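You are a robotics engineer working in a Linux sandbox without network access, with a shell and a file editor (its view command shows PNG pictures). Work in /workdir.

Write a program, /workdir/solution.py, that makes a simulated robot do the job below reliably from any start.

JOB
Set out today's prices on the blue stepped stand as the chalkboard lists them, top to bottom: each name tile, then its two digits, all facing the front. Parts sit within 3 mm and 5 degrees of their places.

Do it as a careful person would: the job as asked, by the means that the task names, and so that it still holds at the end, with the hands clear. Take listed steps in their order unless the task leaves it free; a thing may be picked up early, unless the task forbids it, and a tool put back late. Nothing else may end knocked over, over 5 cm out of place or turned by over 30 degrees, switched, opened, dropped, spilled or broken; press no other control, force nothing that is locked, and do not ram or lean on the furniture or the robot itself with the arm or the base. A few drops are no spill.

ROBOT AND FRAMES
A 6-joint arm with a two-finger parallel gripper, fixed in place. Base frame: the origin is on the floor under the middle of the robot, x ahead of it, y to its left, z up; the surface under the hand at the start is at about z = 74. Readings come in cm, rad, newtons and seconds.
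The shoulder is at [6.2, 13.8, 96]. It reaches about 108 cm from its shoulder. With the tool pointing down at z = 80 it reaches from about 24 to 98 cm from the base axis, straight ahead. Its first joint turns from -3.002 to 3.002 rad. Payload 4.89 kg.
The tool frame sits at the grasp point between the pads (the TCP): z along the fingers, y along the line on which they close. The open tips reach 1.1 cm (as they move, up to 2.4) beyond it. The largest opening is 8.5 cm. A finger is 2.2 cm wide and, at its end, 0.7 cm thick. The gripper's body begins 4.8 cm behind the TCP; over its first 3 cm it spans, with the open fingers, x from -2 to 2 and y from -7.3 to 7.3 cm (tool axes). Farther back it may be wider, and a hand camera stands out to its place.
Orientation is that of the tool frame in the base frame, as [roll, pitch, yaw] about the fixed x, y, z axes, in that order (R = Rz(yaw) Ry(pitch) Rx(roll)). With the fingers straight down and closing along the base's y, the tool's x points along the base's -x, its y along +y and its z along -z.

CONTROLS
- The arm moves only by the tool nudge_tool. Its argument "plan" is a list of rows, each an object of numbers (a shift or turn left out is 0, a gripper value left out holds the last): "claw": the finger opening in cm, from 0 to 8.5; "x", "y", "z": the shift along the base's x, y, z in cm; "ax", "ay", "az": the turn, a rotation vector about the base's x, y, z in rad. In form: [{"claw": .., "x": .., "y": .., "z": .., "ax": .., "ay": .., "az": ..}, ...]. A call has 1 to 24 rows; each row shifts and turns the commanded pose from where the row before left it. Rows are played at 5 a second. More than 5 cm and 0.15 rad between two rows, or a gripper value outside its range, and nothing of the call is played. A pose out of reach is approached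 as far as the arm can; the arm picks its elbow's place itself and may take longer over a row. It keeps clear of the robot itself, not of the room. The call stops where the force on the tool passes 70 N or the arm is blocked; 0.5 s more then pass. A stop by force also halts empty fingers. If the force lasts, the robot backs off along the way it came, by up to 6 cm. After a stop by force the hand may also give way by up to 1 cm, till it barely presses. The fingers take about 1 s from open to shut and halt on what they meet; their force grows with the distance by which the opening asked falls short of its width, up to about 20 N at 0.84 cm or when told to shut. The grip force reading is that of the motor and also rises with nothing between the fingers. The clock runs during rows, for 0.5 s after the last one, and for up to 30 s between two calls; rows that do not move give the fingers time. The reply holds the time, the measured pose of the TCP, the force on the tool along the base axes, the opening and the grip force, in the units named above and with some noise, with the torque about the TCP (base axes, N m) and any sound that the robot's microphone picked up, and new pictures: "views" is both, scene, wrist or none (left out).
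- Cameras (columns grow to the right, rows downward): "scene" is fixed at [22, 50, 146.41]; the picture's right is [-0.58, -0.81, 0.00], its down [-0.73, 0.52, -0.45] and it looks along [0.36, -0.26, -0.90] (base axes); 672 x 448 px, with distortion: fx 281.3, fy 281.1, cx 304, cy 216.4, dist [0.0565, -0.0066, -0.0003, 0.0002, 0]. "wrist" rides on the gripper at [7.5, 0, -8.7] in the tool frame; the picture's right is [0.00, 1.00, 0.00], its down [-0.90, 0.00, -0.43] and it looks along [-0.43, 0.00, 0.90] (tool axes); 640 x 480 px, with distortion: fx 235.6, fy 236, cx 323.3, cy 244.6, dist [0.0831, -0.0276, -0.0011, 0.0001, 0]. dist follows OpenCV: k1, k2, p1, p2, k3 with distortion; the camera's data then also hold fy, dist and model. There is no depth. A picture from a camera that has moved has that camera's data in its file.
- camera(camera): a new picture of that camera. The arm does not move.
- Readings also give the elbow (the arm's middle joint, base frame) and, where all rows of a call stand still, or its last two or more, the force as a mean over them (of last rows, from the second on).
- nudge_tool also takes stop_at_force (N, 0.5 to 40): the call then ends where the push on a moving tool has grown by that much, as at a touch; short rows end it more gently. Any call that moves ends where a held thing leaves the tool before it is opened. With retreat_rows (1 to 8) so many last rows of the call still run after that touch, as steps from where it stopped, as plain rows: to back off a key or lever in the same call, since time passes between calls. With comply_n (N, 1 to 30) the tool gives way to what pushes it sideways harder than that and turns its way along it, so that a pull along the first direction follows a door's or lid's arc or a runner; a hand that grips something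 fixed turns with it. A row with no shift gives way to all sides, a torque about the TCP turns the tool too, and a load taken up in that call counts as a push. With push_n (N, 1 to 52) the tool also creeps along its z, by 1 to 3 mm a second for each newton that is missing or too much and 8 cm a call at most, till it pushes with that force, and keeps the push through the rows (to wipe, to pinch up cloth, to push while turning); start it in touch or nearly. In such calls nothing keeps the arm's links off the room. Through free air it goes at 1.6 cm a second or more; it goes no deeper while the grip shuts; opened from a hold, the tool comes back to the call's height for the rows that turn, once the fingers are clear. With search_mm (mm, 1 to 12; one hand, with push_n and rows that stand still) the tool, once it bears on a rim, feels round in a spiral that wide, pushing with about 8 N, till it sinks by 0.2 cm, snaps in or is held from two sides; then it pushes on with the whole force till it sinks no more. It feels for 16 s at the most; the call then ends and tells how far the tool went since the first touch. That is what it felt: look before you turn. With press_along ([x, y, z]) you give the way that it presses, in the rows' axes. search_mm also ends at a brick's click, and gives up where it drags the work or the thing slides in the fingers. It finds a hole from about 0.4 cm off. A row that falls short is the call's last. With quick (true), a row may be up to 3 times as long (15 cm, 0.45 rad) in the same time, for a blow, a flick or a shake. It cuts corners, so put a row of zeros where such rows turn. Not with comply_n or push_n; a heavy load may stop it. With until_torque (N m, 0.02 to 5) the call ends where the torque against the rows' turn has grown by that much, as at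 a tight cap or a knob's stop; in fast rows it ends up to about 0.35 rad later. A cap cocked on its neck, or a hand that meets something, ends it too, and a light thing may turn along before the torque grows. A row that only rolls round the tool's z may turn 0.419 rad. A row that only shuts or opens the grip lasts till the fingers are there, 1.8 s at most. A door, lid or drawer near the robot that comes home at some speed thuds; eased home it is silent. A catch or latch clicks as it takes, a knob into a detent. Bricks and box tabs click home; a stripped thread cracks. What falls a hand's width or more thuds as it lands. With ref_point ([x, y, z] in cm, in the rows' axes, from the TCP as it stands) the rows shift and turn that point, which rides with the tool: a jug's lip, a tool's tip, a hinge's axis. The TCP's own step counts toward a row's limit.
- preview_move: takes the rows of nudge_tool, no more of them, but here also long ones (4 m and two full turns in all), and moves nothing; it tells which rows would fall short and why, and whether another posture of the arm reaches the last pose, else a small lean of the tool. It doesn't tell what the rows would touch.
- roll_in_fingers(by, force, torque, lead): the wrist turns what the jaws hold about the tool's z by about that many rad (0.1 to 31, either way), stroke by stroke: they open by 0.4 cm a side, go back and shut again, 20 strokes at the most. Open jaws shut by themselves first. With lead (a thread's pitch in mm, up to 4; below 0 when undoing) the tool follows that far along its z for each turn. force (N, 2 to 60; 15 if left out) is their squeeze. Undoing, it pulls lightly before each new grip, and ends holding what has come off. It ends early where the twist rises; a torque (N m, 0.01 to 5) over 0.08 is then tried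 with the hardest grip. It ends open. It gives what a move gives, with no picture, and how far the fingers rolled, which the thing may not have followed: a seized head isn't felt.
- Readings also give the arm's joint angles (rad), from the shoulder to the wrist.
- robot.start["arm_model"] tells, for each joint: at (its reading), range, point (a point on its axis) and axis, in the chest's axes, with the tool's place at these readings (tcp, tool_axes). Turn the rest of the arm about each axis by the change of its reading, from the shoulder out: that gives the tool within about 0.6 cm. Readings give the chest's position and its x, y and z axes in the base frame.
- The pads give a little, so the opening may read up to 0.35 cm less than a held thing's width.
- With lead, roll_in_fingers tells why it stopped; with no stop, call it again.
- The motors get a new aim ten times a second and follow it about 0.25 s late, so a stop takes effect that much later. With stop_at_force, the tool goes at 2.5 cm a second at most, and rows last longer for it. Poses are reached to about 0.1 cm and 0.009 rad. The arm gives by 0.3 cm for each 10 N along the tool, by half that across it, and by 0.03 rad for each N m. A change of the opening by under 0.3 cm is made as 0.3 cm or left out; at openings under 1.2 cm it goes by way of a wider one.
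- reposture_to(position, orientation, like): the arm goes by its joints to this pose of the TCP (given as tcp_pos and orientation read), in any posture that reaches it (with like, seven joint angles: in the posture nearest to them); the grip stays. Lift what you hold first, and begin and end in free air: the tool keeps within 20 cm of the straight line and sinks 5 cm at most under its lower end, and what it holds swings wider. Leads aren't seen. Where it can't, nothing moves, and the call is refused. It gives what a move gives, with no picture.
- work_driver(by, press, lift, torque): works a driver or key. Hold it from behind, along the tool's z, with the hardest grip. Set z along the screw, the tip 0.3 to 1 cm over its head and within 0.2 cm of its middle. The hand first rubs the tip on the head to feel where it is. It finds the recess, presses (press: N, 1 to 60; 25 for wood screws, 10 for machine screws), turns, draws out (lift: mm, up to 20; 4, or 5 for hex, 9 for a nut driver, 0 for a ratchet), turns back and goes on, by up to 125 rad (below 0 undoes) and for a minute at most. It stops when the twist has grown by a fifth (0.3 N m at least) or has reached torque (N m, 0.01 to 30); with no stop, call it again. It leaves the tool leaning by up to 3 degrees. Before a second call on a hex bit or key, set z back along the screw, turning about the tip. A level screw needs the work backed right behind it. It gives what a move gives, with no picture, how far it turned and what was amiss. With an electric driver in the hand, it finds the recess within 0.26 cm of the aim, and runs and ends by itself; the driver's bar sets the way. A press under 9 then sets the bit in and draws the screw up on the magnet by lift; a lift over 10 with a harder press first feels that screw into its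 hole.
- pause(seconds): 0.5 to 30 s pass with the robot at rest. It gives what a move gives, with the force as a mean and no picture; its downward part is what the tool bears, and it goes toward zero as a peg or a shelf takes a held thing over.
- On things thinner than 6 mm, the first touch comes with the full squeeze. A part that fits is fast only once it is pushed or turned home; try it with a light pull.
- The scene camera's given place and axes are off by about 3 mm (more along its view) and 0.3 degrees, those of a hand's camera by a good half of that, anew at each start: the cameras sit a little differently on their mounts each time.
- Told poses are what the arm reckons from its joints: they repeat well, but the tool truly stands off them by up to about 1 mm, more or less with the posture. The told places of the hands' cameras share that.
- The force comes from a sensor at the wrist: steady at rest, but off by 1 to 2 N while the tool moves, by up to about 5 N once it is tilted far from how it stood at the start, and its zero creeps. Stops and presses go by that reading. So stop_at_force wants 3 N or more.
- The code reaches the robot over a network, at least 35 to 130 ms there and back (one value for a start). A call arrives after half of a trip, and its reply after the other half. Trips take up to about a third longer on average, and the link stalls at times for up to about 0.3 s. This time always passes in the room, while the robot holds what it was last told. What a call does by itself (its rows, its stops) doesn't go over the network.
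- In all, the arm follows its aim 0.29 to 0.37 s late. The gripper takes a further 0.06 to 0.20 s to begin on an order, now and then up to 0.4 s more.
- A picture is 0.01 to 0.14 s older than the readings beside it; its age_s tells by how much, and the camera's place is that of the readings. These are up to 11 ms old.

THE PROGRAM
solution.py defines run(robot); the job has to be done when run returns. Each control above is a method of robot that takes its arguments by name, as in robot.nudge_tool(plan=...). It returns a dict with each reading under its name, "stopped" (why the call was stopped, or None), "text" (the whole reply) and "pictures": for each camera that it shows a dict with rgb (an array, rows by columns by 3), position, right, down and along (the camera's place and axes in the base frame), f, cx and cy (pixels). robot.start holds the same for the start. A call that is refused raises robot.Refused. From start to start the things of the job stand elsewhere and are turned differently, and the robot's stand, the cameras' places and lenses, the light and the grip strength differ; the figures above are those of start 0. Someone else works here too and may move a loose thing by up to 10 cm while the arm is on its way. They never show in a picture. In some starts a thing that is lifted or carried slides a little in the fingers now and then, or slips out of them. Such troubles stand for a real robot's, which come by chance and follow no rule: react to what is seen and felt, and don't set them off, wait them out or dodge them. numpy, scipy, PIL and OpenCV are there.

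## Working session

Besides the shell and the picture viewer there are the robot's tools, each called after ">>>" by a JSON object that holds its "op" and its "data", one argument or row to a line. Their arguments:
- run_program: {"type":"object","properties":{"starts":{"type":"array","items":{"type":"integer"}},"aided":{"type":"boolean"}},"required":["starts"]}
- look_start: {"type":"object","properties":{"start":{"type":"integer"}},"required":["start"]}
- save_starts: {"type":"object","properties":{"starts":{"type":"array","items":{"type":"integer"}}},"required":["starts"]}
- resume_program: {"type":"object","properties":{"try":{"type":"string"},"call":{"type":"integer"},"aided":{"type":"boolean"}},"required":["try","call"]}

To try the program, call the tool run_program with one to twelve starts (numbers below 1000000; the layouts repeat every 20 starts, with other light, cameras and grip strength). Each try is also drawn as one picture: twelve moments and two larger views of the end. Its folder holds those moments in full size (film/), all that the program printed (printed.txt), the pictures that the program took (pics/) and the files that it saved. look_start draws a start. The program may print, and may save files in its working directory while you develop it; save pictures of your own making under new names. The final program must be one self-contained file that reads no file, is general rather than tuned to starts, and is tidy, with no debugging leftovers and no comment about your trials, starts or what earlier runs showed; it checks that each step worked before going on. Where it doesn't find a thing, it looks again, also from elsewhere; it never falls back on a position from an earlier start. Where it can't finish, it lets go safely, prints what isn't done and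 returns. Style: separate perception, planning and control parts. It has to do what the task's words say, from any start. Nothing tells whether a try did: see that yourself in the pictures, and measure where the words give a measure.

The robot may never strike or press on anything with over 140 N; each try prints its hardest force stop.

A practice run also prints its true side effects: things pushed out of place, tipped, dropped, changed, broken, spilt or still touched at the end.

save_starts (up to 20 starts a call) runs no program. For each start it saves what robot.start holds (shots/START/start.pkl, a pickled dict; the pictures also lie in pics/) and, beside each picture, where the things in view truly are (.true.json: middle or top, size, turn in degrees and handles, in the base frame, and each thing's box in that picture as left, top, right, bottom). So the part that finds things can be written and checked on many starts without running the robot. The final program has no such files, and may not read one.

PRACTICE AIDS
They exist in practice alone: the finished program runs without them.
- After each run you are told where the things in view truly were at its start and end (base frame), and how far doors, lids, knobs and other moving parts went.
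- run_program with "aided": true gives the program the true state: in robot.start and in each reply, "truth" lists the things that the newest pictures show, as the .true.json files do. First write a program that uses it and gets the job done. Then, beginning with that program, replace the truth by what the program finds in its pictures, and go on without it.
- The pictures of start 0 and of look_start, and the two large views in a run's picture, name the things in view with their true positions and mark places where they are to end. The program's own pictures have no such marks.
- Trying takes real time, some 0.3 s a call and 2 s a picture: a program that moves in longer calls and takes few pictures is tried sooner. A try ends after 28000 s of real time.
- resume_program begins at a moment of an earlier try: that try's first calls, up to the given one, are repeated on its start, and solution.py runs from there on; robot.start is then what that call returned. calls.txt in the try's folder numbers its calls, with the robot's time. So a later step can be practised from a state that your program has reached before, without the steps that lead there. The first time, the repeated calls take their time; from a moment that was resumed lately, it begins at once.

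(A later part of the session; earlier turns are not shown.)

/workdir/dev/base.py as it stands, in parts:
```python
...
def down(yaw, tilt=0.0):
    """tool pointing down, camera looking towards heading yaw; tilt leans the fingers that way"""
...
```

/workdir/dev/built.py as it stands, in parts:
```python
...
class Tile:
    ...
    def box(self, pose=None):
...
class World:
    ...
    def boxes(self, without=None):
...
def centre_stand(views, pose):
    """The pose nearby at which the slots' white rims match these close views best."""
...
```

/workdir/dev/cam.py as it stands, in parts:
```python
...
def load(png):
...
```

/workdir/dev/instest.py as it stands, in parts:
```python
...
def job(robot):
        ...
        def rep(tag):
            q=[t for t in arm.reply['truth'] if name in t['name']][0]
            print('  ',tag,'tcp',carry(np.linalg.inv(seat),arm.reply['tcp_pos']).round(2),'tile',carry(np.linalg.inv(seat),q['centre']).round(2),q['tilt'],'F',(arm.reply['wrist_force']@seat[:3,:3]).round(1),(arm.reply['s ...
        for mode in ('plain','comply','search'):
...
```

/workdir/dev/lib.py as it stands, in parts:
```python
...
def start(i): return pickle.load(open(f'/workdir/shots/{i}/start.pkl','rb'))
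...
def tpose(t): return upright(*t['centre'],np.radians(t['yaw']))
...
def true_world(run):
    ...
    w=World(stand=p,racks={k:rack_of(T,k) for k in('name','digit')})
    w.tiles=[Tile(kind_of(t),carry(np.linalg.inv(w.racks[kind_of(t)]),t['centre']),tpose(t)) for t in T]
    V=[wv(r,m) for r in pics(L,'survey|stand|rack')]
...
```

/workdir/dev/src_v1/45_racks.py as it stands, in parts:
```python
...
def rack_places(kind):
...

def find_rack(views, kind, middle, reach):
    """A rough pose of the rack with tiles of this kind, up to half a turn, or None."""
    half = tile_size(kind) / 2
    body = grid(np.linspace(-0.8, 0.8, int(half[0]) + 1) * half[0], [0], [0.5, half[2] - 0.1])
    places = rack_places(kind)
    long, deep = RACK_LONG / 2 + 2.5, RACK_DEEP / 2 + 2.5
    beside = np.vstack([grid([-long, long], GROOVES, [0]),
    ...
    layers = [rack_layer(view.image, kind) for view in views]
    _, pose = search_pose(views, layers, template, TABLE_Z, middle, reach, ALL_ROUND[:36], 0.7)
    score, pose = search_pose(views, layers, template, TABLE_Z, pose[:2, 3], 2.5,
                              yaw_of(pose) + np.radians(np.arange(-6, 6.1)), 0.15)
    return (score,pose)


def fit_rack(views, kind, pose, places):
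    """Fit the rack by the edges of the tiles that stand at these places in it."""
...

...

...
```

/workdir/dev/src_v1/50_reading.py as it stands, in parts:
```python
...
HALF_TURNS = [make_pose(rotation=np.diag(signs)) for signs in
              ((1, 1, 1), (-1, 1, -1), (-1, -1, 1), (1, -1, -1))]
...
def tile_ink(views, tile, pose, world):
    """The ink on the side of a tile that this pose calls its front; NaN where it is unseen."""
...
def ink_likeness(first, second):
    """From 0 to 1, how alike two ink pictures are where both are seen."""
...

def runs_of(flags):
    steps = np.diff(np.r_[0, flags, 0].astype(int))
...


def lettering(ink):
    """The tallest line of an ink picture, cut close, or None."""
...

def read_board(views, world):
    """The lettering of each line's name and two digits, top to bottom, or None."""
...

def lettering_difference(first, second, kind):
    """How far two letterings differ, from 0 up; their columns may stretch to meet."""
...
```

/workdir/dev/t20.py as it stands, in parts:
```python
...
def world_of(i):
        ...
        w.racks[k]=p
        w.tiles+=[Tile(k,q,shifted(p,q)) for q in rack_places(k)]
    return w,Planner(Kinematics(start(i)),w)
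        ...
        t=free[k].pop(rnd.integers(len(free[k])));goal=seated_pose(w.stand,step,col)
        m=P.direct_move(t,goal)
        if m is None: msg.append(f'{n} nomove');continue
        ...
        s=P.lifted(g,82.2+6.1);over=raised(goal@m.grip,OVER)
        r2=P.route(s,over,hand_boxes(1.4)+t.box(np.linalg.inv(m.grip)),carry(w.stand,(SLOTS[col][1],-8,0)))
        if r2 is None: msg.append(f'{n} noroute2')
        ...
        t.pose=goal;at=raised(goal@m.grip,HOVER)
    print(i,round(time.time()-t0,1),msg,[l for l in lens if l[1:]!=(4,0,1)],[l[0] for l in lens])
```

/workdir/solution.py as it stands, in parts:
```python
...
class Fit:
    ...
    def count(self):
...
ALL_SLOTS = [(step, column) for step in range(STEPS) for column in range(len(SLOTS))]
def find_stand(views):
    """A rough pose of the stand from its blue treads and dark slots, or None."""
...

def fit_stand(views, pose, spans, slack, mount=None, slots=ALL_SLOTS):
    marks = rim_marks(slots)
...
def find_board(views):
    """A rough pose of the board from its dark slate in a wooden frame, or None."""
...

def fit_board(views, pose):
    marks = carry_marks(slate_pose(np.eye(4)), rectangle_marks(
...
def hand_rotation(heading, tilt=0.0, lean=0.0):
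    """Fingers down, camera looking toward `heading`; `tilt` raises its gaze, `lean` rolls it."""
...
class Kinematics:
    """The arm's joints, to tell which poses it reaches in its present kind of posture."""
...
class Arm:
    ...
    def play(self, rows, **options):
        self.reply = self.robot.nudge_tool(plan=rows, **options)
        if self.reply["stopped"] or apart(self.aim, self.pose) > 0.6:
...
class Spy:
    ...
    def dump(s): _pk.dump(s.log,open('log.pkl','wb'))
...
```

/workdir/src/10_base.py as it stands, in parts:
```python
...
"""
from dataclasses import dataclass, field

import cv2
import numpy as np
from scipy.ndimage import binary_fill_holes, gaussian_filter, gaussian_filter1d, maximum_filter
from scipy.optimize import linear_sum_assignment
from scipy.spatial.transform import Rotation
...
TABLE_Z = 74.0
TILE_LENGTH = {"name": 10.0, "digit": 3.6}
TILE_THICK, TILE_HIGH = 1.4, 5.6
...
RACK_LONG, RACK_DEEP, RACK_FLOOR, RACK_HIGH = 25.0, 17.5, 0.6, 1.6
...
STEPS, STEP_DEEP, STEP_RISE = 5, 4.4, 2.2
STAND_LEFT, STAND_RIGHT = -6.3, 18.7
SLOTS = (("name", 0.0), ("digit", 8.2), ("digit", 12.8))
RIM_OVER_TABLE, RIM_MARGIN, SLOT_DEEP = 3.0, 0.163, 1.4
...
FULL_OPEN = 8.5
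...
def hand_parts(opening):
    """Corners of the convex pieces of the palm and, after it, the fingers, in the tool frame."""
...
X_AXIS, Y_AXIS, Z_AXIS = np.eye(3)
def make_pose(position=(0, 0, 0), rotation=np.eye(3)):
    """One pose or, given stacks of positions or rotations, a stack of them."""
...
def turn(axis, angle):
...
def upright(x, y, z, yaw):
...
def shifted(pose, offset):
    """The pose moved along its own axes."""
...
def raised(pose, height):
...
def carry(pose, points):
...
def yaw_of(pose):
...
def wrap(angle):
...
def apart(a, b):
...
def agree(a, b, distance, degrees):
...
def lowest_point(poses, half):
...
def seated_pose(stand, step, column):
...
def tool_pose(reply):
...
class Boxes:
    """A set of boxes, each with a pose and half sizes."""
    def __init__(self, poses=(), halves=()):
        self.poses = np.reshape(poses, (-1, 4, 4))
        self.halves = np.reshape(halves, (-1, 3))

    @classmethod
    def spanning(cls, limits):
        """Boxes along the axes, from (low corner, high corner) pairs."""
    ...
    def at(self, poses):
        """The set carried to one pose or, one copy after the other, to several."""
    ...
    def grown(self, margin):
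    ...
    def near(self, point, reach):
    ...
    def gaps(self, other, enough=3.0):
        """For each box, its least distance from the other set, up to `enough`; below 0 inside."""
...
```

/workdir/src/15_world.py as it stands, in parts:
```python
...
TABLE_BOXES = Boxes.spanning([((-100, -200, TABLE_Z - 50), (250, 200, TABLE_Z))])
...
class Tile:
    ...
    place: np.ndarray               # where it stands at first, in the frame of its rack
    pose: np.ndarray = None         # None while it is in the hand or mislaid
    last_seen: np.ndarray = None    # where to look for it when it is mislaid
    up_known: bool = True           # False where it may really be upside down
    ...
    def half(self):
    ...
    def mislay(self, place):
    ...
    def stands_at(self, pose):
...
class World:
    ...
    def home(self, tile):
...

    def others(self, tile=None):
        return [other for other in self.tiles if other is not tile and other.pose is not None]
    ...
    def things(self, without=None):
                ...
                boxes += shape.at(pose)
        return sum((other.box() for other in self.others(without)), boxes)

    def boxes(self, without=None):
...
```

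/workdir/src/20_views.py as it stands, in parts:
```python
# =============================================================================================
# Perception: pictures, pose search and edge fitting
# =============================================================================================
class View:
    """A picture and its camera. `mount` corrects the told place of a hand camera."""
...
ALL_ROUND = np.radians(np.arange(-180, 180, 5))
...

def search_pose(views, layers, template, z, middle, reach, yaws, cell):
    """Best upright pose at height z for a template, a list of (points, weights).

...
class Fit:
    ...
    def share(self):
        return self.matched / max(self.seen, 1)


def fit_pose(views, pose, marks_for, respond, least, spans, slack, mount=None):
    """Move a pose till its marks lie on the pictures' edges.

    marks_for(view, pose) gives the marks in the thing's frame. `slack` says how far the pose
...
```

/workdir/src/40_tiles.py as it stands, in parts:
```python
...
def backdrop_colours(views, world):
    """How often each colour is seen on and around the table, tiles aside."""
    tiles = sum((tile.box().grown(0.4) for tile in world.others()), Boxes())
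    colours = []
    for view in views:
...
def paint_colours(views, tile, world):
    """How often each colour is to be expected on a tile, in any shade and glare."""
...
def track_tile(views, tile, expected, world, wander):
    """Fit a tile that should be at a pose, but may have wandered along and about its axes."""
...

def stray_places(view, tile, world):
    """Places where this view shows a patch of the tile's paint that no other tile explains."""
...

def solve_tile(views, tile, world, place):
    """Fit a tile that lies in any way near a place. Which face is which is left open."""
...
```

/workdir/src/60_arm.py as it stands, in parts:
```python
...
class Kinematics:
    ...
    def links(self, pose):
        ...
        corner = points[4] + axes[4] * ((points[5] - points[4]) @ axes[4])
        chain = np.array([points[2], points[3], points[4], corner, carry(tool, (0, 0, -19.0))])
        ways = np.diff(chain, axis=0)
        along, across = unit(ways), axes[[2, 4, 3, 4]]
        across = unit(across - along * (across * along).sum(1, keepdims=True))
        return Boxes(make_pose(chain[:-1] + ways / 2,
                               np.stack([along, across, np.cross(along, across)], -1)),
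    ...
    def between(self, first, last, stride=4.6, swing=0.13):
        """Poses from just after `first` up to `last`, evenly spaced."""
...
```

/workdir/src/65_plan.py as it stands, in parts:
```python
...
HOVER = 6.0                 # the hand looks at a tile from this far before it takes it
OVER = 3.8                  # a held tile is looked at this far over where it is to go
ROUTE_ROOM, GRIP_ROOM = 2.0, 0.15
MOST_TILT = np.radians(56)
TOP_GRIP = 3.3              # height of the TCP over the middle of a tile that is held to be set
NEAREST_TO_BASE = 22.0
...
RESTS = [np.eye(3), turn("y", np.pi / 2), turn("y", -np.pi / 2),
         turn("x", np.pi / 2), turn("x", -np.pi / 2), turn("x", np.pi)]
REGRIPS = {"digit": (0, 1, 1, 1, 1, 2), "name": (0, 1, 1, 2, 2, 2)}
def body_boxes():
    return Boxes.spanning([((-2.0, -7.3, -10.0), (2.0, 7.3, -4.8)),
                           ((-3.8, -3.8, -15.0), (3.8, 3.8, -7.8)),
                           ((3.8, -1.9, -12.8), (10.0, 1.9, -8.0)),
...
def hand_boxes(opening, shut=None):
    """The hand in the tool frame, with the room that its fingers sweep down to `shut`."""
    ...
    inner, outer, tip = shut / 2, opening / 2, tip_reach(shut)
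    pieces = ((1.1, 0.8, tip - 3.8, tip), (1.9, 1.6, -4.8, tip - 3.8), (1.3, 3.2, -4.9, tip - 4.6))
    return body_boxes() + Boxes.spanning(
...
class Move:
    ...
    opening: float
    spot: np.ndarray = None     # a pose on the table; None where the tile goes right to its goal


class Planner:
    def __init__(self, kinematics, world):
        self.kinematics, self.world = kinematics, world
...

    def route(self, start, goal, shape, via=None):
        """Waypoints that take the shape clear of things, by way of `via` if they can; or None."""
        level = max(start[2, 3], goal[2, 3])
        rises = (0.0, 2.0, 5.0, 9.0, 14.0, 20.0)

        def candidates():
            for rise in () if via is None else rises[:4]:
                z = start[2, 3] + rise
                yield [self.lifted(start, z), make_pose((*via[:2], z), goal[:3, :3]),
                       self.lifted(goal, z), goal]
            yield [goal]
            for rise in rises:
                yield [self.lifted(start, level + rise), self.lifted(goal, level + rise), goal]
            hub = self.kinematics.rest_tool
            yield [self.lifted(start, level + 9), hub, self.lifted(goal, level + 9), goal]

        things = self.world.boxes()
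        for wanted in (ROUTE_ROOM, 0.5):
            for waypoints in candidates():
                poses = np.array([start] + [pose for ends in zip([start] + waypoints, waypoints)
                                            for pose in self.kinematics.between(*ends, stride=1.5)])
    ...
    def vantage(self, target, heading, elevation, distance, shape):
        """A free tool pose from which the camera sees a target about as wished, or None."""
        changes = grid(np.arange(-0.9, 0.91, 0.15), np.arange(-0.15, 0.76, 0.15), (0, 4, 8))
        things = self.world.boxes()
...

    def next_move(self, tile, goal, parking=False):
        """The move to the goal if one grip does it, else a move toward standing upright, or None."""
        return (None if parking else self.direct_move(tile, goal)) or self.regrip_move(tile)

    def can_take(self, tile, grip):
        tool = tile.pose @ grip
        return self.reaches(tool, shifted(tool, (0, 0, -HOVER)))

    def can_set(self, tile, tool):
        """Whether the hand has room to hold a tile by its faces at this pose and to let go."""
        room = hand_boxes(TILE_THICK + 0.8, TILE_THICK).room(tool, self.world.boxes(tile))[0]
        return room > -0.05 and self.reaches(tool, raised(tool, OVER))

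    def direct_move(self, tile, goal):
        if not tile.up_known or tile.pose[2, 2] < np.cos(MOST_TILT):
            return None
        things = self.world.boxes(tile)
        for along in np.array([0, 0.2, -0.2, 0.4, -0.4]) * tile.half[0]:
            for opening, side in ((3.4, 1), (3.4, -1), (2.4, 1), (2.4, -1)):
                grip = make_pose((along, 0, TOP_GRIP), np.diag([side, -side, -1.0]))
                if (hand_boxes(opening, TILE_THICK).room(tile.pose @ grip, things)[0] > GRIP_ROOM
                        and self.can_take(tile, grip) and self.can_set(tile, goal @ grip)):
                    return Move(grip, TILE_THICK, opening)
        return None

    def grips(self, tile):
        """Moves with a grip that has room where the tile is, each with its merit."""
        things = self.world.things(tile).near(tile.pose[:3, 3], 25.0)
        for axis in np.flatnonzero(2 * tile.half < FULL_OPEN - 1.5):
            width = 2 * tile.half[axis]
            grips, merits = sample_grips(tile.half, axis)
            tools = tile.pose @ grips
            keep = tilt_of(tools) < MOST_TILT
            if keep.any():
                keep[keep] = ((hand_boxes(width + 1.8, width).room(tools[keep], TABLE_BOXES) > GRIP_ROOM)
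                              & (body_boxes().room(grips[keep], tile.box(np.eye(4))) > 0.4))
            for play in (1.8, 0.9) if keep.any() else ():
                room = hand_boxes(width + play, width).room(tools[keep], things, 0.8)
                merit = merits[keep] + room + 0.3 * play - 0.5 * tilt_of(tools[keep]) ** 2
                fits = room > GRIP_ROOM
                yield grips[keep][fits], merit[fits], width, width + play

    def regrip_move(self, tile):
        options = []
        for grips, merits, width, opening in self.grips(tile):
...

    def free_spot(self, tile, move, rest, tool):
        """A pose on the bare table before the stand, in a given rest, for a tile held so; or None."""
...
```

```bash
cd /workdir && python - <<'E'
def sub(f,a,b):
    s=open(f).read(); assert s.count(a)==1,(f,a,s.count(a)); open(f,'w').write(s.replace(a,b))
f='src/65_plan.py'
sub(f,'''[((-2.0, -7.3, -10.0), (2.0, 7.3, -4.8)),
''','''[((-2.0, -4.0, -10.0), (2.0, 4.0, -4.8)),
                           ((-1.3, -6.8, -10.0), (1.3, 6.8, -5.6)),
''')
sub(f,'(1.3, 3.2, -4.9, tip - 4.6)','(1.3, 3.2, -7.0, tip - 4.6)')
sub(f,'''    def route(self, start, goal, shape, via=None):
        """Waypoints that take the shape clear of things, by way of `via` if they can; or None."""
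        level = max(start[2, 3], goal[2, 3])
        rises = (0.0, 2.0, 5.0, 9.0, 14.0, 20.0)

        def candidates():
            for rise in () if via is None else rises[:4]:
                z = start[2, 3] + rise
                yield [self.lifted(start, z), make_pose((*via[:2], z), goal[:3, :3]),
                       self.lifted(goal, z), goal]
            yield [goal]
            for rise in rises:
                yield [self.lifted(start, level + rise), self.lifted(goal, level + rise), goal]
            hub = self.kinematics.rest_tool
            yield [self.lifted(start, level + 9), hub, self.lifted(goal, level + 9), goal]

        things = self.world.boxes()
        for wanted in (ROUTE_ROOM, 0.5):
            for waypoints in candidates():
''','''    def ways_up_the_steps(self, start, goal):
        """Routes that come up to a slot from the stand's front, so not over tiles already set."""
        here, there = carry(np.linalg.inv(self.world.stand), [start[:3, 3], goal[:3, 3]])
        side = np.clip(here[0], STAND_LEFT - 8, STAND_RIGHT + 6)
        for z in start[2, 3] + np.array([0.0, 2.0]):
            beside, before = (make_pose((*carry(self.world.stand, (x, y, 0))[:2], z), pose[:3, :3])
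                              for x, y, pose in ((side, 0.0, start), (there[0], -7.0, goal)))
            for first in ([], [beside]):
                yield [self.lifted(start, z), *first, before, raised(goal, 1.5), goal]

    def ways_over(self, start, goal):
        """Routes that go straight, or ever higher over what lies between."""
        yield [goal]
        for z in max(start[2, 3], goal[2, 3]) + np.array([0.0, 2.0, 5.0, 9.0, 14.0, 20.0]):
            yield [self.lifted(start, z), self.lifted(goal, z), goal]
        yield [self.lifted(start, 100), self.kinematics.rest_tool, self.lifted(goal, 100), goal]

    def route(self, start, goal, shape, to_slot=False):
        """Waypoints that take this shape to the goal clear of things, or None."""
        things = self.world.boxes()
        for wanted in (ROUTE_ROOM, 0.5):
            for waypoints in chain(self.ways_up_the_steps(start, goal) if to_slot else (),
                                   self.ways_over(start, goal)):
''')
sub('src/10_base.py','from dataclasses import dataclass, field\n','from dataclasses import dataclass, field\nfrom itertools import chain\n')
s=open('src/60_arm.py').read()
s=s.replace('chain = np.array','joints = np.array').replace('np.diff(chain,','np.diff(joints,').replace('chain[:-1]','joints[:-1]')
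s=s.replace('joints = np.array([points[2]','ends = np.array([points[2]').replace('np.diff(joints, axis=0)','np.diff(ends, axis=0)').replace('make_pose(joints[:-1] +','make_pose(ends[:-1] +')
open('src/60_arm.py','w').write(s)
sub('dev/t20.py',"carry(w.stand,(SLOTS[col][1],-8,0)))","True)")
sub('dev/t20.py',"if l[1:]!=(4,0,1)],[l[0] for l in lens])","if l[1:3]!=(4,0)])")
E
python dev/t20.py
cat > dev/t22.py <<'E'
from t20 import *
import collections
C=collections.Counter()
for i in range(20):
    w,P=world_of(i);rnd=np.random.default_rng(i);out=[]
    for trial in range(6):
        t=w.tiles[[1,10][trial%2]];home=t.pose;goal=seated_pose(w.stand,3,0 if t.kind=='name' else 1)
        while True:
            r=rnd.integers(1,6);p=resting_pose(t,RESTS[r],carry(w.stand,(rnd.uniform(-25,40),rnd.uniform(-18,8),0)),rnd.uniform(-3.14,3.14))
            if t.box(p).gaps(w.things(t)).min()>.2: break
        t.pose=p;seq=[r];t0=time.time()
        for k in range(6):
            m=P.next_move(t,goal)
            if m is None: seq.append('X');seq.append(carry(np.linalg.inv(w.stand),t.pose[:3,3]).round().tolist());seq.append(round(t.box().gaps(w.things(t)).min(),1));break
            if m.spot is None: seq.append('D');break
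            g=t.pose@m.grip
            if P.route(P.kinematics.rest_tool,shifted(g,(0,0,-HOVER)),hand_boxes(m.opening)) is None: seq.append('r1')
            s=P.lifted(g,g[2,3]+8.2);t.pose=None
            if P.route(s,raised(m.spot@m.grip,OVER),hand_boxes(m.width)+t.box(np.linalg.inv(m.grip))) is None: seq.append('r2')
            t.pose=m.spot;seq.append(f"{int(np.argmax([r[2]@t.pose[2,:3] for r in RESTS]))}({np.degrees(tilt_of(g)):.0f},{np.degrees(tilt_of(m.spot@m.grip)):.0f})")
        out.append(t.kind[0]+':'+' '.join(map(str,seq))+f' {time.time()-t0:.1f}s');t.pose=home
    print(i,' | '.join(out))
E
python dev/t22.py
```

```text
0 0.7 [] [(1, 3, 6, 1), (3, 5, 0, 1), (3, 5, 0, -1), (3, 5, 0, 1)]
1 0.6 [] [(3, 5, 0, 1), (3, 5, 0, 1)]
2 0.6 [] [(1, 5, 0, 1), (3, 5, 0, 1), (3, 5, 0, 1), (3, 5, 0, 1)]
3 0.7 [] [(3, 5, 0, 1)]
4 0.8 [] [(3, 5, 0, 1)]
5 0.6 [] [(3, 5, 0, 1)]
6 0.6 [] [(1, 5, 0, 1), (3, 5, 0, 1), (3, 5, 0, 1), (3, 5, 0, 1), (3, 5, 0, 1)]
7 0.6 [] [(1, 5, 0, 1), (3, 5, 0, 1), (3, 5, 0, 1), (3, 5, 0, 1)]
8 0.7 [] [(3, 5, 0, 1)]
9 0.7 [] [(3, 5, 0, 1), (3, 5, 0, 1)]
10 0.7 [] [(1, 5, 0, 1), (3, 5, 0, 1), (3, 5, 0, 1)]
11 0.7 [] [(3, 5, 0, 1), (3, 5, 0, 1), (3, 5, 0, 1)]
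12 0.6 [] [(3, 5, 0, 1)]
13 0.7 [] [(3, 5, 0, 1), (3, 5, 0, 1)]
14 0.6 [] [(3, 5, 0, 1)]
15 0.8 [] [(1, 5, 0, 1), (3, 5, 0, 1), (3, 5, 0, 1)]
16 0.7 [] [(3, 5, 0, 1), (3, 5, 0, 1), (3, 5, 0, 1), (3, 5, 0, 1), (3, 5, 0, 1)]
17 0.7 [] [(1, 5, 0, 1), (3, 5, 0, 1), (3, 5, 0, 1), (3, 5, 0, -1)]
18 0.9 [] [(3, 5, 0, 1), (3, 5, 2, 1), (3, 5, 0, 1), (3, 5, 0, 1), (3, 5, 0, 1)]
19 0.7 [] [(3, 5, 0, 1), (3, 5, 0, 1)]
0 n:5 1(38,53) 0(52,38) D 2.9s | d:4 0(45,45) D 0.8s | n:4 1(52,38) 0(52,38) D 2.2s | d:4 0(45,45) D 0.9s | n:4 1(45,45) 0(52,38) D 2.2s | d:4 4(0,0) 4(0,0) 4(0,0) 4(0,0) 4(0,0) 4(0,0) 4.6s
1 n:2 0(52,38) D 1.8s | d:3 3(0,0) 0(52,38) D 1.6s | n:1 0(52,38) D 1.8s | d:2 0(45,45) D 1.8s | n:2 0(45,45) D 1.4s | d:5 2(45,45) 0(45,45) D 3.8s
2 n:1 0(52,38) D 1.8s | d:3 3(0,0) 3(0,0) 3(0,0) 3(0,0) 3(0,0) 3(0,0) 4.7s | n:4 2(45,45) 0(52,38) D 2.2s | d:5 1(45,45) 0(45,45) D 4.3s | n:3 2(45,45) 0(52,38) D 2.2s | d:1 0(38,52) D 1.2s
3 n:2 0(52,38) D 1.9s | d:1 0(38,52) D 1.6s | n:4 2(45,45) 0(52,38) D 2.3s | d:1 0(38,52) D 1.8s | n:3 2(45,45) 0(52,38) D 2.2s | d:1 1(0,0) 0(45,45) D 3.0s
4 n:5 2(38,53) 0(52,38) D 2.9s | d:1 0(38,52) D 1.8s | n:3 2(45,45) 0(52,38) D 2.2s | d:5 2(45,45) 0(52,38) D 3.4s | n:5 1(38,53) 0(52,38) D 3.0s | d:5 1(45,45) 0(45,45) D 3.5s
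5 n:5 1(38,53) 0(52,38) D 3.0s | d:5 1(45,45) 0(45,45) D 4.1s | n:2 0(45,45) D 1.9s | d:5 2(45,45) 0(45,45) D 4.4s | n:2 0(37,53) D 2.0s | d:2 0(38,52) D 2.0s
6 n:3 1(52,38) 0(52,38) D 2.4s | d:4 4(0,0) 0(52,38) D 1.8s | n:2 0(45,45) D 2.0s | d:3 3(0,0) 3(0,0) 3(0,0) 3(0,0) 3(0,0) 3(0,0) 4.8s | n:4 2(45,45) 2(0,0) r1 0(52,38) D 4.6s | d:1 1(8,8) 0(45,45) D 3.9s
7 n:5 1(38,53) 0(52,38) D 3.0s | d:5 1(45,45) 0(52,38) D 4.3s | n:1 0(52,38) D 1.9s | d:5 2(45,45) 0(45,45) D 3.6s | n:4 4(0,0) 2(52,38) 0(52,38) D 3.0s | d:5 2(38,53) 0(45,45) D 4.3s
8 n:2 0(52,38) D 1.9s | d:5 2(45,45) 0(37,52) D 4.3s | n:3 2(52,38) 0(52,38) D 2.4s | d:1 0(45,45) D 1.7s | n:2 0(45,45) D 1.8s | d:2 0(37,53) D 1.3s
9 n:4 1(45,45) 0(52,38) D 2.5s | d:5 2(45,45) 0(45,45) D 4.1s | n:2 0(37,52) D 1.8s | d:1 0(38,52) D 1.8s | n:1 0(45,45) D 1.8s | d:4 0(45,45) D 0.8s
10 n:4 4(23,23) 1(52,38) 0(52,38) D 2.6s | d:5 2(45,45) 0(45,45) D 4.0s | n:5 1(38,53) 0(52,38) D 2.9s | d:5 2(45,45) 0(45,45) D 4.0s | n:1 0(52,38) D 1.9s | d:3 3(0,0) 3(0,0) 3(0,0) 3(0,0) 3(0,0) 3(0,0) 4.9s
11 n:1 0(52,38) D 1.9s | d:1 0(45,45) D 1.9s | n:2 0(52,38) D 1.9s | d:2 0(38,52) D 1.9s | n:1 1(0,0) 0(52,38) D 3.7s | d:2 0(45,45) D 1.9s
12 n:2 0(45,45) D 1.9s | d:1 0(45,45) D 2.1s | n:2 0(52,38) D 1.9s | d:3 0(45,45) D 0.9s | n:4 4(0,0) 1(45,45) 0(52,38) D 3.0s | d:4 4(0,0) 0(52,38) D 1.6s
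13 n:1 0(52,38) D 1.8s | d:2 0(45,45) D 1.4s | n:4 1(52,38) 0(52,38) D 2.4s | d:5 1(52,38) 0(45,45) D 4.2s | n:1 0(52,38) D 1.9s | d:3 0(45,45) D 0.9s
14 n:5 1(38,53) 0(52,38) D 3.1s | d:2 0(45,45) D 1.8s | n:5 1(38,53) 0(52,38) D 3.0s | d:2 0(37,53) D 2.0s | n:2 0(38,53) D 2.0s | d:5 1(45,45) 0(38,52) D 4.1s
15 n:4 1(45,45) 0(52,38) D 2.3s | d:5 1(38,53) 0(38,52) D 3.8s | n:3 1(45,45) 0(52,38) D 2.4s | d:2 0(45,45) D 2.0s | n:4 2(45,45) 0(52,38) D 2.4s | d:1 0(38,52) D 1.8s
16 n:3 1(45,45) 0(52,38) D 2.2s | d:3 0(52,38) D 0.8s | n:5 1(38,53) 0(52,38) D 2.9s | d:5 1(45,45) 0(45,45) D 4.2s | n:5 1(38,53) 0(52,38) D 2.9s | d:5 2(45,45) 0(45,45) D 4.2s
17 n:4 1(45,45) 0(52,38) D 2.3s | d:5 1(45,45) 0(45,45) D 4.0s | n:4 2(45,45) 0(52,38) D 2.1s | d:4 0(45,45) D 0.8s | n:4 1(45,45) 0(52,38) D 2.3s | d:5 1(45,45) 0(45,45) D 3.9s
18 n:5 2(38,53) 0(52,38) D 2.8s | d:2 0(45,45) D 1.5s | n:4 2(45,45) 0(52,38) D 2.4s | d:4 0(45,45) D 0.7s | n:4 2(45,45) 0(52,38) D 2.2s | d:4 0(45,45) D 0.8s
19 n:5 1(38,53) 0(52,38) D 3.2s | d:1 0(45,45) D 1.7s | n:4 2(52,38) 0(52,38) D 2.4s | d:3 0(52,38) D 0.8s | n:3 1(45,45) 0(52,38) D 2.3s | d:1 0(45,45) D 1.4s
```

```bash
cd /workdir && grep -n "search_mm" -B3 -A6 dev/instest.py | cut -c1-220; cat dev/t10.py | cut -c1-240
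```

```text
23-                if mode=='plain': arm.follow([raised(s,-.3)],stride=.3,stop_at_force=14)
24-                elif mode=='comply': arm.follow([raised(s,-.1)],stride=.15,stop_at_force=14,comply_n=1.5)
25-                else:
26:                    arm.follow([raised(s,1.8)]);arm.play([{'z':0.}]*4,push_n=6,search_mm=3)
27-                rep(f'{name} {mode} {off}')
28-                if mode=='search': print('     ',arm.reply['text'].split('\n')[-1][:200])
29-                arm.aim=arm.pose
30-                if arm.pose[2,3]-seat[2,3]>.3:
31-                    arm.follow([raised(arm.aim,1.2)]);arm.follow([raised(seat,2.4)]);arm.follow([raised(seat,-.3)],stride=.3,stop_at_force=10);rep('   redo')
32-                if arm.pose[2,3]-seat[2,3]<.3:
from lib import *
import re
built.EDGE_ROUNDING=float(os.environ.get('R',.16))
E={'hover':[],'low':[]};ims=[];tt=0
for run in sys.argv[1:]:
    L,w,m=true_world(run);cur=None
    for r in pics(L,r'^\d+ (hover|low|placed|lost)'):
        n,tag=r['tag'].split();n=int(n);v=wv(r,m);tool=tool_pose(r)
        Q=[q for q in r['truth'] if NAMES[n] in q['name']]
        if not Q: continue
        q=min(Q,key=lambda q:np.linalg.norm(q['centre']-carry(tool,(0,0,3.2 if tag=='low' else 8))))
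        if tag=='hover': cur=min([t for t in w.tiles if t.pose is not None and t.name==q['name']],key=lambda t:np.linalg.norm(t.pose[:3,3]-q['centre']))
        if tag=='lost': cur.pose=None;continue
        if tag=='placed': cur.pose=tpose(q) if q['tilt']<3 else None;continue
        t0=time.time()
        J=float(os.environ.get('J',0))
        if tag=='hover':
            p0=perturbed(tpose(q),np.random.randn(6)*(.05+J,.05+J,0,0,0,.01+J*.05))
            f=track_tile([v],cur,p0,w,(1,1,0,0,0,.1))
        else:
            side=np.sign(tool[:3,0]@w.stand[:3,0]);G=make_pose((0,0,3.2),np.diag([side,-side,-1.]))
            v.free[:395]=1;p0=perturbed(tool@np.linalg.inv(G),np.random.randn(6)*(J,0,J,0,J*.3,0))
            f=track_tile([v],cur,p0,w,(1,.05,1,.005,.5,.005))
        p=f.pose
        tt+=time.time()-t0
        d=np.linalg.inv(tpose(q))@f.pose;d0=np.linalg.inv(tpose(q))@p
        e=np.r_[d[:3,3]*10,np.degrees(Rotation.from_matrix(d[:3,:3]).as_rotvec()),f.share,f.fill,cur.kind=='name']
        bad=np.abs(e[:3]).max()>1.5 or np.abs(e[3:6]).max()>3 or f.share<.5
        if q['tilt']<2: E[tag].append(e)
        if bad:
            print(run,r['tag'],q['tilt'],e.round(1))
            im,c=crop(v,carry(tool,(0,0,2.5 if tag=='low' else 7)),110,3);raw=im.copy();draw_box(im,v,tpose(q),cur.half,(255,0,255),3,c);draw_box(im,v,f.pose,cur.half,(0,255,255),3,c);pe=crop(v,carry(tool,(0,0,2.5 if tag=='low' else 7)),110
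for k,e in E.items():
    e=np.array(e)
    for nm in(0,1): print(k,nm,(e[:,-1]==nm).sum(),'\n  med',np.median(e[e[:,-1]==nm],0).round(2),'\n  sd ',e[e[:,-1]==nm].std(0).round(2))
print(tt)
save('dev/m.png',mont(ims[:8],4))
```

```bash
cd /workdir && python - <<'E'
def sub(f,a,b):
    s=open(f).read(); assert s.count(a)==1,(f,a,s.count(a)); open(f,'w').write(s.replace(a,b))
# ---------- world
f='src/15_world.py'
sub(f,'''    pose: np.ndarray = None         # None while it is in the hand or mislaid
''','''    slot: tuple = None              # its step and column on the stand; None for a spare tile
    pose: np.ndarray = None         # None while it is in the hand or mislaid
''')
sub(f,'''    def others(self, tile=None):''','''    def goal(self, tile):
        return self.home(tile) if tile.slot is None else seated_pose(self.stand, *tile.slot)

    def in_rack(self, kind):
        return [tile for tile in self.tiles if tile.kind == kind and tile.stands_at(self.home(tile))]

    def move_stand(self, pose):
        """Give the stand, and with it the tiles set on it, a new pose."""
        riders = [tile for tile in self.tiles if tile.slot and tile.stands_at(self.goal(tile))]
        self.stand = pose
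        for tile in riders:
            tile.pose = self.goal(tile)

    def tile_boxes(self, without=None):
        return sum((other.box() for other in self.others(without)), Boxes())

    def others(self, tile=None):''')
sub(f,'''        return sum((other.box() for other in self.others(without)), boxes)
''','''        return boxes + self.tile_boxes(without)
''')
sub('dev/lib.py',"t['centre']),tpose(t))","t['centre']),None,tpose(t))")
sub('dev/t20.py',"Tile(k,q,shifted(p,q))","Tile(k,q,None,shifted(p,q))")
sub('src/10_base.py','''STAND_LEFT, STAND_RIGHT = -6.3, 18.7
''','''STAND_LEFT, STAND_RIGHT, STAND_MIDDLE = -6.3, 18.7, (6.2, 8.8, 4.4)
''')
# ---------- perception
f='src/20_views.py'
sub(f,'''        return self.matched / max(self.seen, 1)
''','''        return self.matched / max(self.seen, 1)

    @property
    def good(self):
        return self.matched >= 12 and self.share > 0.4 and self.fill > 0.35
''')
f='src/40_tiles.py'
sub(f,'''    tiles = sum((tile.box().grown(0.4) for tile in world.others()), Boxes())
''','''    tiles = world.tile_boxes().grown(0.4)
''')
s=open(f).read()
s+='''

def vertical_axis(pose):
    """Which of a pose's axes is upright; None where it leans."""
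    axis = int(np.abs(pose[2, :3]).argmax())
    return axis if abs(pose[2, axis]) > np.cos(np.radians(4)) else None


def settled(pose, half):
    """A fitted pose, made level and set on the table where it is nearly so."""
    axis = vertical_axis(pose)
    if axis is None:
        return pose
    righting = Rotation.from_rotvec(np.cross(pose[:3, axis] * np.sign(pose[2, axis]), Z_AXIS))
    pose = make_pose(pose[:3, 3], righting.as_matrix() @ pose[:3, :3])
    gap = lowest_point(pose, half) - TABLE_Z
    return raised(pose, -gap) if gap < 0.3 else pose


def resting_wander(pose):
    """How far a tile may have shifted from this pose, along and about its axes."""
    axis = vertical_axis(pose)
    if axis is None:
        return [0.15] * 3 + [0.03] * 3
    level = np.arange(3) != axis
    return np.r_[1.0 * level, 0.1 * ~level]


def gripped_wander(grip):
    """How far a tile may have slid in this grip, along and about its axes."""
    closing = np.abs(grip[:3, 1]) > 0.7
    return np.r_[np.where(closing, 0.05, 1.0), np.where(closing, 0.5, 0.005)]
'''
open(f,'w').write(s)
f='src/45_racks.py'
sub(f,'''def find_rack(views, kind, middle, reach):
    """A rough pose of the rack with tiles of this kind, up to half a turn, or None."""
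''','''def find_rack(views, kind, places, middle, reach, yaw, swing):
    """A rough pose of the rack with tiles of this kind at these places, or None."""
''')
sub(f,'''    places = rack_places(kind)
''','')
sub(f,'''middle, reach, ALL_ROUND[:36], 0.7)''','''middle, reach,
                          yaw + np.arange(-swing, swing, 0.08), 0.7)''')
sub(f,'return (score,pose)','return pose if score > 0.4 else None')
f='src/50_reading.py'
sub(f,'''def runs_of(flags):''','''def orient_tile(views, tile, pose, world):
    """The half turn of a pose that puts the print in its place, and whether the print showed it.

    Without a print to see, the front is taken to be the side that shows least.
    """
    poses = [pose @ half_turn for half_turn in HALF_TURNS]
    inks = [tile_ink(views, tile, option, world) for option in poses]
    likeness = np.array([ink_likeness(ink, tile.print) for ink in inks])
    second, best = np.argsort(likeness)[-2:]
    if likeness[best] > 0.55:
        return poses[best], likeness[best] - likeness[second] > 0.1
    hidden = [np.isnan(ink).mean() + 0.01 * option[2, 2] for ink, option in zip(inks, poses)]
    return poses[np.argmax(hidden)], False


def runs_of(flags):''')
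s=open(f).read()
s+='''

def match_tiles(entries, tiles):
    """Which tile shows what each slot needs, as {(step, column): tile}; None where in doubt."""
    chosen = {}
    for kind in TILE_LENGTH:
        slots = [(step, column) for step, column in ALL_SLOTS if SLOTS[column][0] == kind]
        legible = [tile for tile in tiles if tile.kind == kind and lettering(tile.print) is not None]
        if len(legible) < len(slots):
            return None
        costs = np.array([[lettering_difference(entries[STEPS - 1 - step][column],
                                                lettering(tile.print), kind) for tile in legible]
                          for step, column in slots])
        rows, columns = linear_sum_assignment(costs)
        if (costs[rows, columns] > np.minimum(costs.min(1) + 0.25, 0.6)).any():
            return None
        chosen.update({slots[row]: legible[column] for row, column in zip(rows, columns)})
    return chosen
'''
open(f,'w').write(s)
# ---------- planning
f='src/65_plan.py'
s=open(f).read()
a=s.index('    def next_move(');b=s.index('    def free_spot(')
s=s[:a]+'''    def can_take(self, tile, grip):
        tool = tile.pose @ grip
        return self.reaches(tool, shifted(tool, (0, 0, -HOVER)))

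    def can_set(self, tile, move):
        """Whether the hand has room to set the tile down as the move says, and to let go."""
        tool = move.target(tile, self.world) @ move.grip
        room = hand_boxes(move.width + RELEASE, move.width).room(tool, self.world.boxes(tile))[0]
        most_tilt = MOST_TILT_AT_GOAL if move.spot is None else MOST_TILT + 0.1
        return room > -0.05 and tilt_of(tool) < most_tilt and self.reaches(tool, raised(tool, OVER))

    def next_move(self, tile):
        """The move to the goal if one grip does it, else a move toward standing upright, or None."""
        return self.direct_move(tile) or self.regrip_move(tile)

    def direct_move(self, tile):
        if not tile.up_known or tile.pose[2, 2] < np.cos(MOST_TILT):
            return None
        things = self.world.boxes(tile)
        for along in np.array([0, 0.2, -0.2, 0.4, -0.4]) * tile.half[0]:
            for opening, side in ((3.4, 1), (3.4, -1), (2.4, 1), (2.4, -1)):
                move = Move(make_pose((along, 0, TOP_GRIP), np.diag([side, -side, -1.0])),
                            TILE_THICK, opening)
                room = hand_boxes(opening, TILE_THICK).room(tile.pose @ move.grip, things)[0]
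                if room > GRIP_ROOM and self.can_take(tile, move.grip) and self.can_set(tile, move):
                    return move
        return None

    def grips(self, tile):
        """Sets of grips that have room where the tile is: poses, merits, width and opening."""
        things = self.world.things(tile).near(tile.pose[:3, 3], 25.0)
        for axis in np.flatnonzero(2 * tile.half < FULL_OPEN - 1.5):
            width = 2 * tile.half[axis]
            grips, merits = sample_grips(tile.half, axis)
            tools = tile.pose @ grips
            fits = tilt_of(tools) < MOST_TILT
            fits[fits] = hand_boxes(width + 1.8, width).room(tools[fits], TABLE_BOXES) > GRIP_ROOM
            fits[fits] = body_boxes().room(grips[fits], tile.box(np.eye(4))) > 0.4
            grips, tools, merits = grips[fits], tools[fits], merits[fits]
            for play in (1.8, 0.9):
                room = hand_boxes(width + play, width).room(tools, things, 0.8)
                total = merits + room + 0.3 * play - 0.5 * tilt_of(tools) ** 2
                yield grips[room > GRIP_ROOM], total[room > GRIP_ROOM], width, width + play

    def ranked_rests(self, tile, grip_sets, haste):
        """Moves and the rests in which they can stand the tile, the best first."""
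        options = []
        for grips, merits, width, opening in grip_sets:
            for rest, regrips in zip(RESTS, REGRIPS[tile.kind]):
                tools = resting_pose(tile, rest) @ grips
                fits = ((tilt_of(tools) < MOST_TILT)
                        & (hand_boxes(opening, width).room(tools, TABLE_BOXES) > GRIP_ROOM))
                scores = (merits - 0.5 * tilt_of(tools) ** 2 - haste * regrips
                          + self.random.normal(0, 0.03, len(grips)))
                options += [(score, Move(grip, width, opening), rest)
                            for score, grip in zip(scores[fits], grips[fits])]
        return [option[1:] for option in sorted(options, key=lambda option: -option[0])]

    def regrip_move(self, tile):
        """Where the tile is hemmed in, a sure grip counts most; where it lies free, progress."""
        haste = 1.0 + tile.box().gaps(self.world.things(tile))[0]
        tried = set()
        for move, rest in self.ranked_rests(tile, self.grips(tile), haste):
            key = (move.grip[:3, :3].tobytes(), rest.tobytes())
            if key not in tried and self.can_take(tile, move.grip):
                move.spot = self.free_spot(tile, move, rest, tile.pose @ move.grip)
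                if move.spot is not None:
                    return move
            tried.add(key)
        return None

    def parking_spot(self, tile, move, tool):
        """Where to stand a tile that is already in the hand, or None."""
        held = (move.grip[None], np.zeros(1), move.width, move.width + RELEASE)
        spots = (self.free_spot(tile, move, rest, tool) for _, rest in self.ranked_rests(tile, [held], 3.0))
        return next((spot for spot in spots if spot is not None), None)

'''+s[b:]
s=s.replace('''    spot: np.ndarray = None     # a pose on the table; None where the tile goes right to its goal
''','''    spot: np.ndarray = None     # a pose on the table; None where the tile goes right to its goal

    def target(self, tile, world):
        return world.goal(tile) if self.spot is None else self.spot
''')
s=s.replace('MOST_TILT = np.radians(56)\n','MOST_TILT, MOST_TILT_AT_GOAL = np.radians([56, 25])\nRELEASE = 0.8               # how far the fingers open to let go\n')
s=s.replace('np.arange(-0.15, 0.76, 0.15)','np.arange(-0.3, 0.76, 0.15)')
open(f,'w').write(s)
sub('src/10_base.py','''        poses = np.reshape(poses, (-1, 4, 4))
        return np.concatenate([self.at(poses[first:first + 200]).gaps(obstacles, enough)
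                               for first in range(0, len(poses), 200)]
                              ).reshape(len(poses), -1).min(1)
''','''        poses = np.reshape(poses, (-1, 4, 4))
        gaps = [self.at(batch).gaps(obstacles, enough)
                for batch in np.array_split(poses, len(poses) // 200 + 1)]
        return np.concatenate(gaps).reshape(len(poses), len(self.poses)).min(1)
''')
sub('dev/t20.py',"m=P.direct_move(t,goal)","t.slot=(step,col);m=P.direct_move(t)")
sub('dev/t22.py',"m=P.next_move(t,goal)","t.slot=(3,0 if t.kind=='name' else 1);m=P.next_move(t)")
E
cat > src/70_ctl.py <<'E'


# =============================================================================================
# Control: the arm
# =============================================================================================

class Arm:
    """Moves the tool, and keeps track of the pose last commanded and of what it carries."""

    def __init__(self, robot, planner):
        self.robot, self.planner = robot, planner
        self.reply = robot.start
        self.aim = tool_pose(robot.start)
        self.mount = np.zeros(6)
        self.load = Boxes()

    @property
    def pose(self):
        return tool_pose(self.reply)

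    @property
    def opening(self):
        return self.reply["width"]

    def shape(self, opening=None):
        return hand_boxes(max(self.opening, opening or 0), min(self.opening, opening or 9)) + self.load

    def play(self, rows, **options):
        self.reply = self.robot.nudge_tool(plan=rows, **options)
        if self.reply["stopped"] or apart(self.aim, self.pose) > 0.8:
            self.aim = self.pose
            return False
        return True

    def follow(self, waypoints, opening=None, stride=4.6, **options):
        """Go straight through the waypoints. False where the move ended early."""
        poses = [self.aim]
        for waypoint in waypoints:
            poses += self.planner.kinematics.between(poses[-1], waypoint, stride)
        for first in range(0, len(poses) - 1, 24):
            piece = poses[first:first + 25]
            rows = []
            for before, after in zip(piece, piece[1:]):
                spin = Rotation.from_matrix(after[:3, :3] @ before[:3, :3].T).as_rotvec()
                values = np.r_[after[:3, 3] - before[:3, 3], spin]
                rows.append(dict(zip(("x", "y", "z", "ax", "ay", "az"), values.tolist())))
            if opening is not None:
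                rows[0]["claw"] = float(opening)
            self.aim = piece[-1]
            if not self.play(rows, **options):
                return False
        return True

    def go(self, pose, opening=None, to_slot=False):
        """Go to a pose by a route that is clear of things."""
        route = self.planner.route(self.aim, pose, self.shape(opening), to_slot)
        return route is not None and self.follow(route, opening)

    def home_in(self, pose):
        """Go to a pose close by, and make up for what the joints lag behind their aim."""
        moved = self.follow([pose], stride=1.2)
        for _ in range(3):
            if not moved or agree(self.pose, pose, 0.04, 0.3):
                break
            self.aim = self.pose
            moved = self.follow([pose])
        return moved

    def feel_for_slot(self):
        self.play([{"z": 0.0}] * 4, push_n=6, search_mm=3, press_along=[0, 0, -1])
        self.aim = self.pose

    def set_fingers(self, opening):
        self.play([{"claw": float(opening)}])

    def holds(self, width):
        return abs(self.opening - (width - 0.1)) < 0.4

    def shoot(self):
        self.play([{"z": 0.0}], views="wrist")

    def view(self, between_fingers=False):
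        """The last wrist picture. Of what lies between the fingers, they hide nothing."""
        parts = hand_parts(self.opening)[:1 if between_fingers else None]
        return View(self.reply["pictures"]["wrist"], [carry(self.pose, part) for part in parts],
                    self.mount)

    def look(self):
        self.shoot()
        return self.view()

    def look_at(self, target, wishes):
        """Views of a target, one for each (heading, elevation, distance) that can be had."""
        views = []
        for wish in wishes:
            pose = self.planner.vantage(target, *wish, self.shape())
            if pose is not None and self.go(pose):
                views.append(self.look())
        return views

    def scene_view(self):
        return View(self.robot.camera(camera="scene")["pictures"]["scene"])
E
cat > src/80_survey.py <<'E'


# =============================================================================================
# Control: looking around
# =============================================================================================

QUARTER = np.pi / 2


class NotDone(Exception):
    """The job cannot go on."""


class Surveyor:
    """Takes the pictures that perception needs, and keeps the world up to date with them."""

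    def __init__(self, arm, world):
        self.arm, self.world = arm, world
        self.bearing = 0.0      # in which direction the work lies
        self.gallery = []       # the views that show what the table looks like

    def overview(self, swing=0.0, height=112.0):
        """Three wide views of the table from the hand, held high."""
        views = []
        for side, tilt in ((0.45, 0.3), (0.0, 0.5), (-0.45, 0.3)):
            heading = self.bearing + swing + side
            if self.arm.go(make_pose(turn("z", heading) @ (54, 0, height), hand_rotation(heading, tilt))):
                views.append(self.arm.look())
        return views

    def survey(self):
        """Find the stand, the board and the racks, and settle which tile goes where."""
        scene = View(self.arm.reply["pictures"]["scene"])
        stand = find_stand([scene, self.arm.view()])
        for swing, height in ((0.0, 112.0), (0.3, 118.0), (-0.3, 118.0), (0.7, 112.0), (-0.7, 112.0)):
            if stand is not None:
                self.bearing = np.arctan2(*carry(stand, STAND_MIDDLE)[1::-1])
            wide = self.overview(swing, height)
            stand = find_stand([scene] + wide)
            if stand is not None and self.sketch(stand, scene, wide) and self.measure_stand(wide):
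                break
        else:
            raise NotDone("the stand, the board and the two racks were not all found")
        self.gallery += wide
        for change in (0.0, 0.3, -0.3, 0.55):
            entries = self.read_prices(wide, change)
            if all([self.read_rack(kind, change) for kind in TILE_LENGTH]) and entries:
                chosen = match_tiles(entries, self.world.tiles)
                if chosen:
                    break
        else:
            raise NotDone("the board and the tiles could not be read")
        for slot, tile in chosen.items():
            tile.slot = slot
        self.world.backdrop = backdrop_colours(self.gallery, self.world)

    def sketch(self, stand, scene, wide):
        """Rough poses of the board and the racks, good enough to keep clear of them."""
        board = find_board(wide)
        racks = {kind: find_rack([scene] + wide, kind, rack_places(kind),
                                 carry(stand, STAND_MIDDLE), 45.0, yaw_of(stand), QUARTER)
                 for kind in TILE_LENGTH}
        if board is None or any(rack is None for rack in racks.values()):
            return False
        world = self.world
        world.stand, world.board, world.racks = stand, fit_board(wide, board).pose, racks
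        world.tiles = [Tile(kind, place, pose=shifted(rack, place))
                       for kind, rack in racks.items() for place in rack_places(kind)]
        return True

    def measure_stand(self, wide):
        """Fit the stand, and with it how the hand camera sits on its mount."""
        stand, yaw = self.world.stand, yaw_of(self.world.stand)
        close = self.arm.look_at(carry(stand, STAND_MIDDLE), [
            (yaw, 1.3, 22), (yaw + QUARTER, 1.2, 22), (yaw + 2 * QUARTER, 1.3, 22)])
        if len(close) < 2:
            return False
        fit = fit_stand(wide + close, centre_stand(close, stand), (6, 4, 2.5, 2),
                        (1, 1, 0, 0, 0, 0.05), self.world.tile_boxes(), self.arm.mount)
        if fit.share < 0.6:
            return False
        self.world.move_stand(fit.pose)
        self.arm.mount = fit.mount
        self.gallery += close
        return True

    def find_stand_again(self):
        wide = self.overview()
        stand = find_stand(wide + [self.arm.scene_view()])
        if stand is not None:
            self.world.move_stand(stand)
        if stand is None or not self.measure_stand(wide):
            raise NotDone("the stand was not found again")

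    def read_prices(self, wide, change):
        facing = yaw_of(self.world.board) + QUARTER + change
        views = self.arm.look_at(self.world.board[:3, 3], [(facing, 0.75, 38), (facing + 0.35, 0.55, 40)])
        self.world.board = fit_board(wide + views, self.world.board).pose
        return read_board(views, self.world)

    def measure_rack(self, kind, tiles, change=0.0):
        """Fit a rack by the tiles that stand in it. Returns the views, or None without a fit."""
        rack, places = self.world.racks[kind], np.array([tile.place for tile in tiles])
        facing = yaw_of(rack) + QUARTER + change
        views = self.arm.look_at(carry(rack, (0, 0, 3.4)), [(facing, 1.35, 29)])
        for side in (-6, 6):
            views += self.arm.look_at(carry(rack, (side, 0, 3.4)), [(facing, 0.92, 25)])
        rack = find_rack(views, kind, places, rack[:2, 3], 13.0, yaw_of(rack), 0.6) if views else None
        fit = None if rack is None else fit_rack(views, kind, rack, places)
        if fit is None or not fit.good:
            return None
        self.world.racks[kind] = fit.pose
        for tile in tiles:
            tile.pose = self.world.home(tile)
        return views

    def read_rack(self, kind, change):
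        """Learn the paint and the print of each tile in a rack, from the side that shows it."""
        tiles = [tile for tile in self.world.tiles if tile.kind == kind]
        for _ in range(2):
            views = self.measure_rack(kind, tiles, change)
            if views is None:
                return False
            self.gallery += views
            for tile in tiles:
                tile.paint = paint_colours(views, tile, self.world)
                tile.print = tile_ink(views, tile, tile.pose, self.world)
            if 2 * sum(lettering(tile.print) is not None for tile in tiles) > len(tiles):
                return True
            self.world.racks[kind] = self.world.racks[kind] @ upright(0, 0, 0, np.pi)
        return False

    def confirm(self, tile, views):
        """Whether these views show the tile about where it is thought to be; refines its pose."""
        fit = track_tile(views, tile, tile.pose, self.world, resting_wander(tile.pose))
        if fit.good and agree(fit.pose, tile.pose, 0.7, 12):
            tile.pose = fit.pose
            return True
        return False

    def check_grip(self, tile, move):
        """Look how the held tile sits in the fingers, and note it in the move. False if unclear."""
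        self.arm.shoot()
        tool = self.arm.pose
        fit = track_tile([self.arm.view(between_fingers=True)], tile, tool @ np.linalg.inv(move.grip),
                         self.world, gripped_wander(move.grip))
        if fit.good:
            move.grip = np.linalg.inv(fit.pose) @ tool
            self.arm.load = tile.box(np.linalg.inv(move.grip))
        return fit.good

    def check_stand(self):
        """The stand as the last picture shows it, or None where it is not as thought."""
        cover = self.world.tile_boxes() + self.arm.load.at(self.arm.pose)
        fit = fit_stand([self.arm.view()], self.world.stand, (4, 2.5, 2),
                        (0.15, 0.15, 0.05, 0, 0, 0.003), cover)
        return fit.pose if fit.share > 0.55 or fit.seen < 10 else None

    def find_again(self, tile):
        """Look for a mislaid tile: in its rack, near where it was last seen, then all over."""
        if np.linalg.norm(tile.last_seen - self.world.home(tile)[:3, 3]) < 1.0:
            views = self.measure_rack(tile.kind, self.world.in_rack(tile.kind) + [tile])
            if views and self.confirm(tile, views) and self.shows_print(tile, views):
                return True
            tile.pose = None
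        tried = []
        for views in self.searches(tile.last_seen):
            found = [(np.linalg.norm(place - tile.last_seen) - 30 * score, place) for view in views
                     for score, place in stray_places(view, tile, self.world)]
            for _, place in sorted(found, key=lambda entry: entry[0])[:4]:
                if all(np.linalg.norm(place - old) > 3.0 for old in tried):
                    tried.append(place)
                    if self.examine(tile, place):
                        return True
        return False

    def searches(self, place):
        heading = np.arctan2(place[1], place[0])
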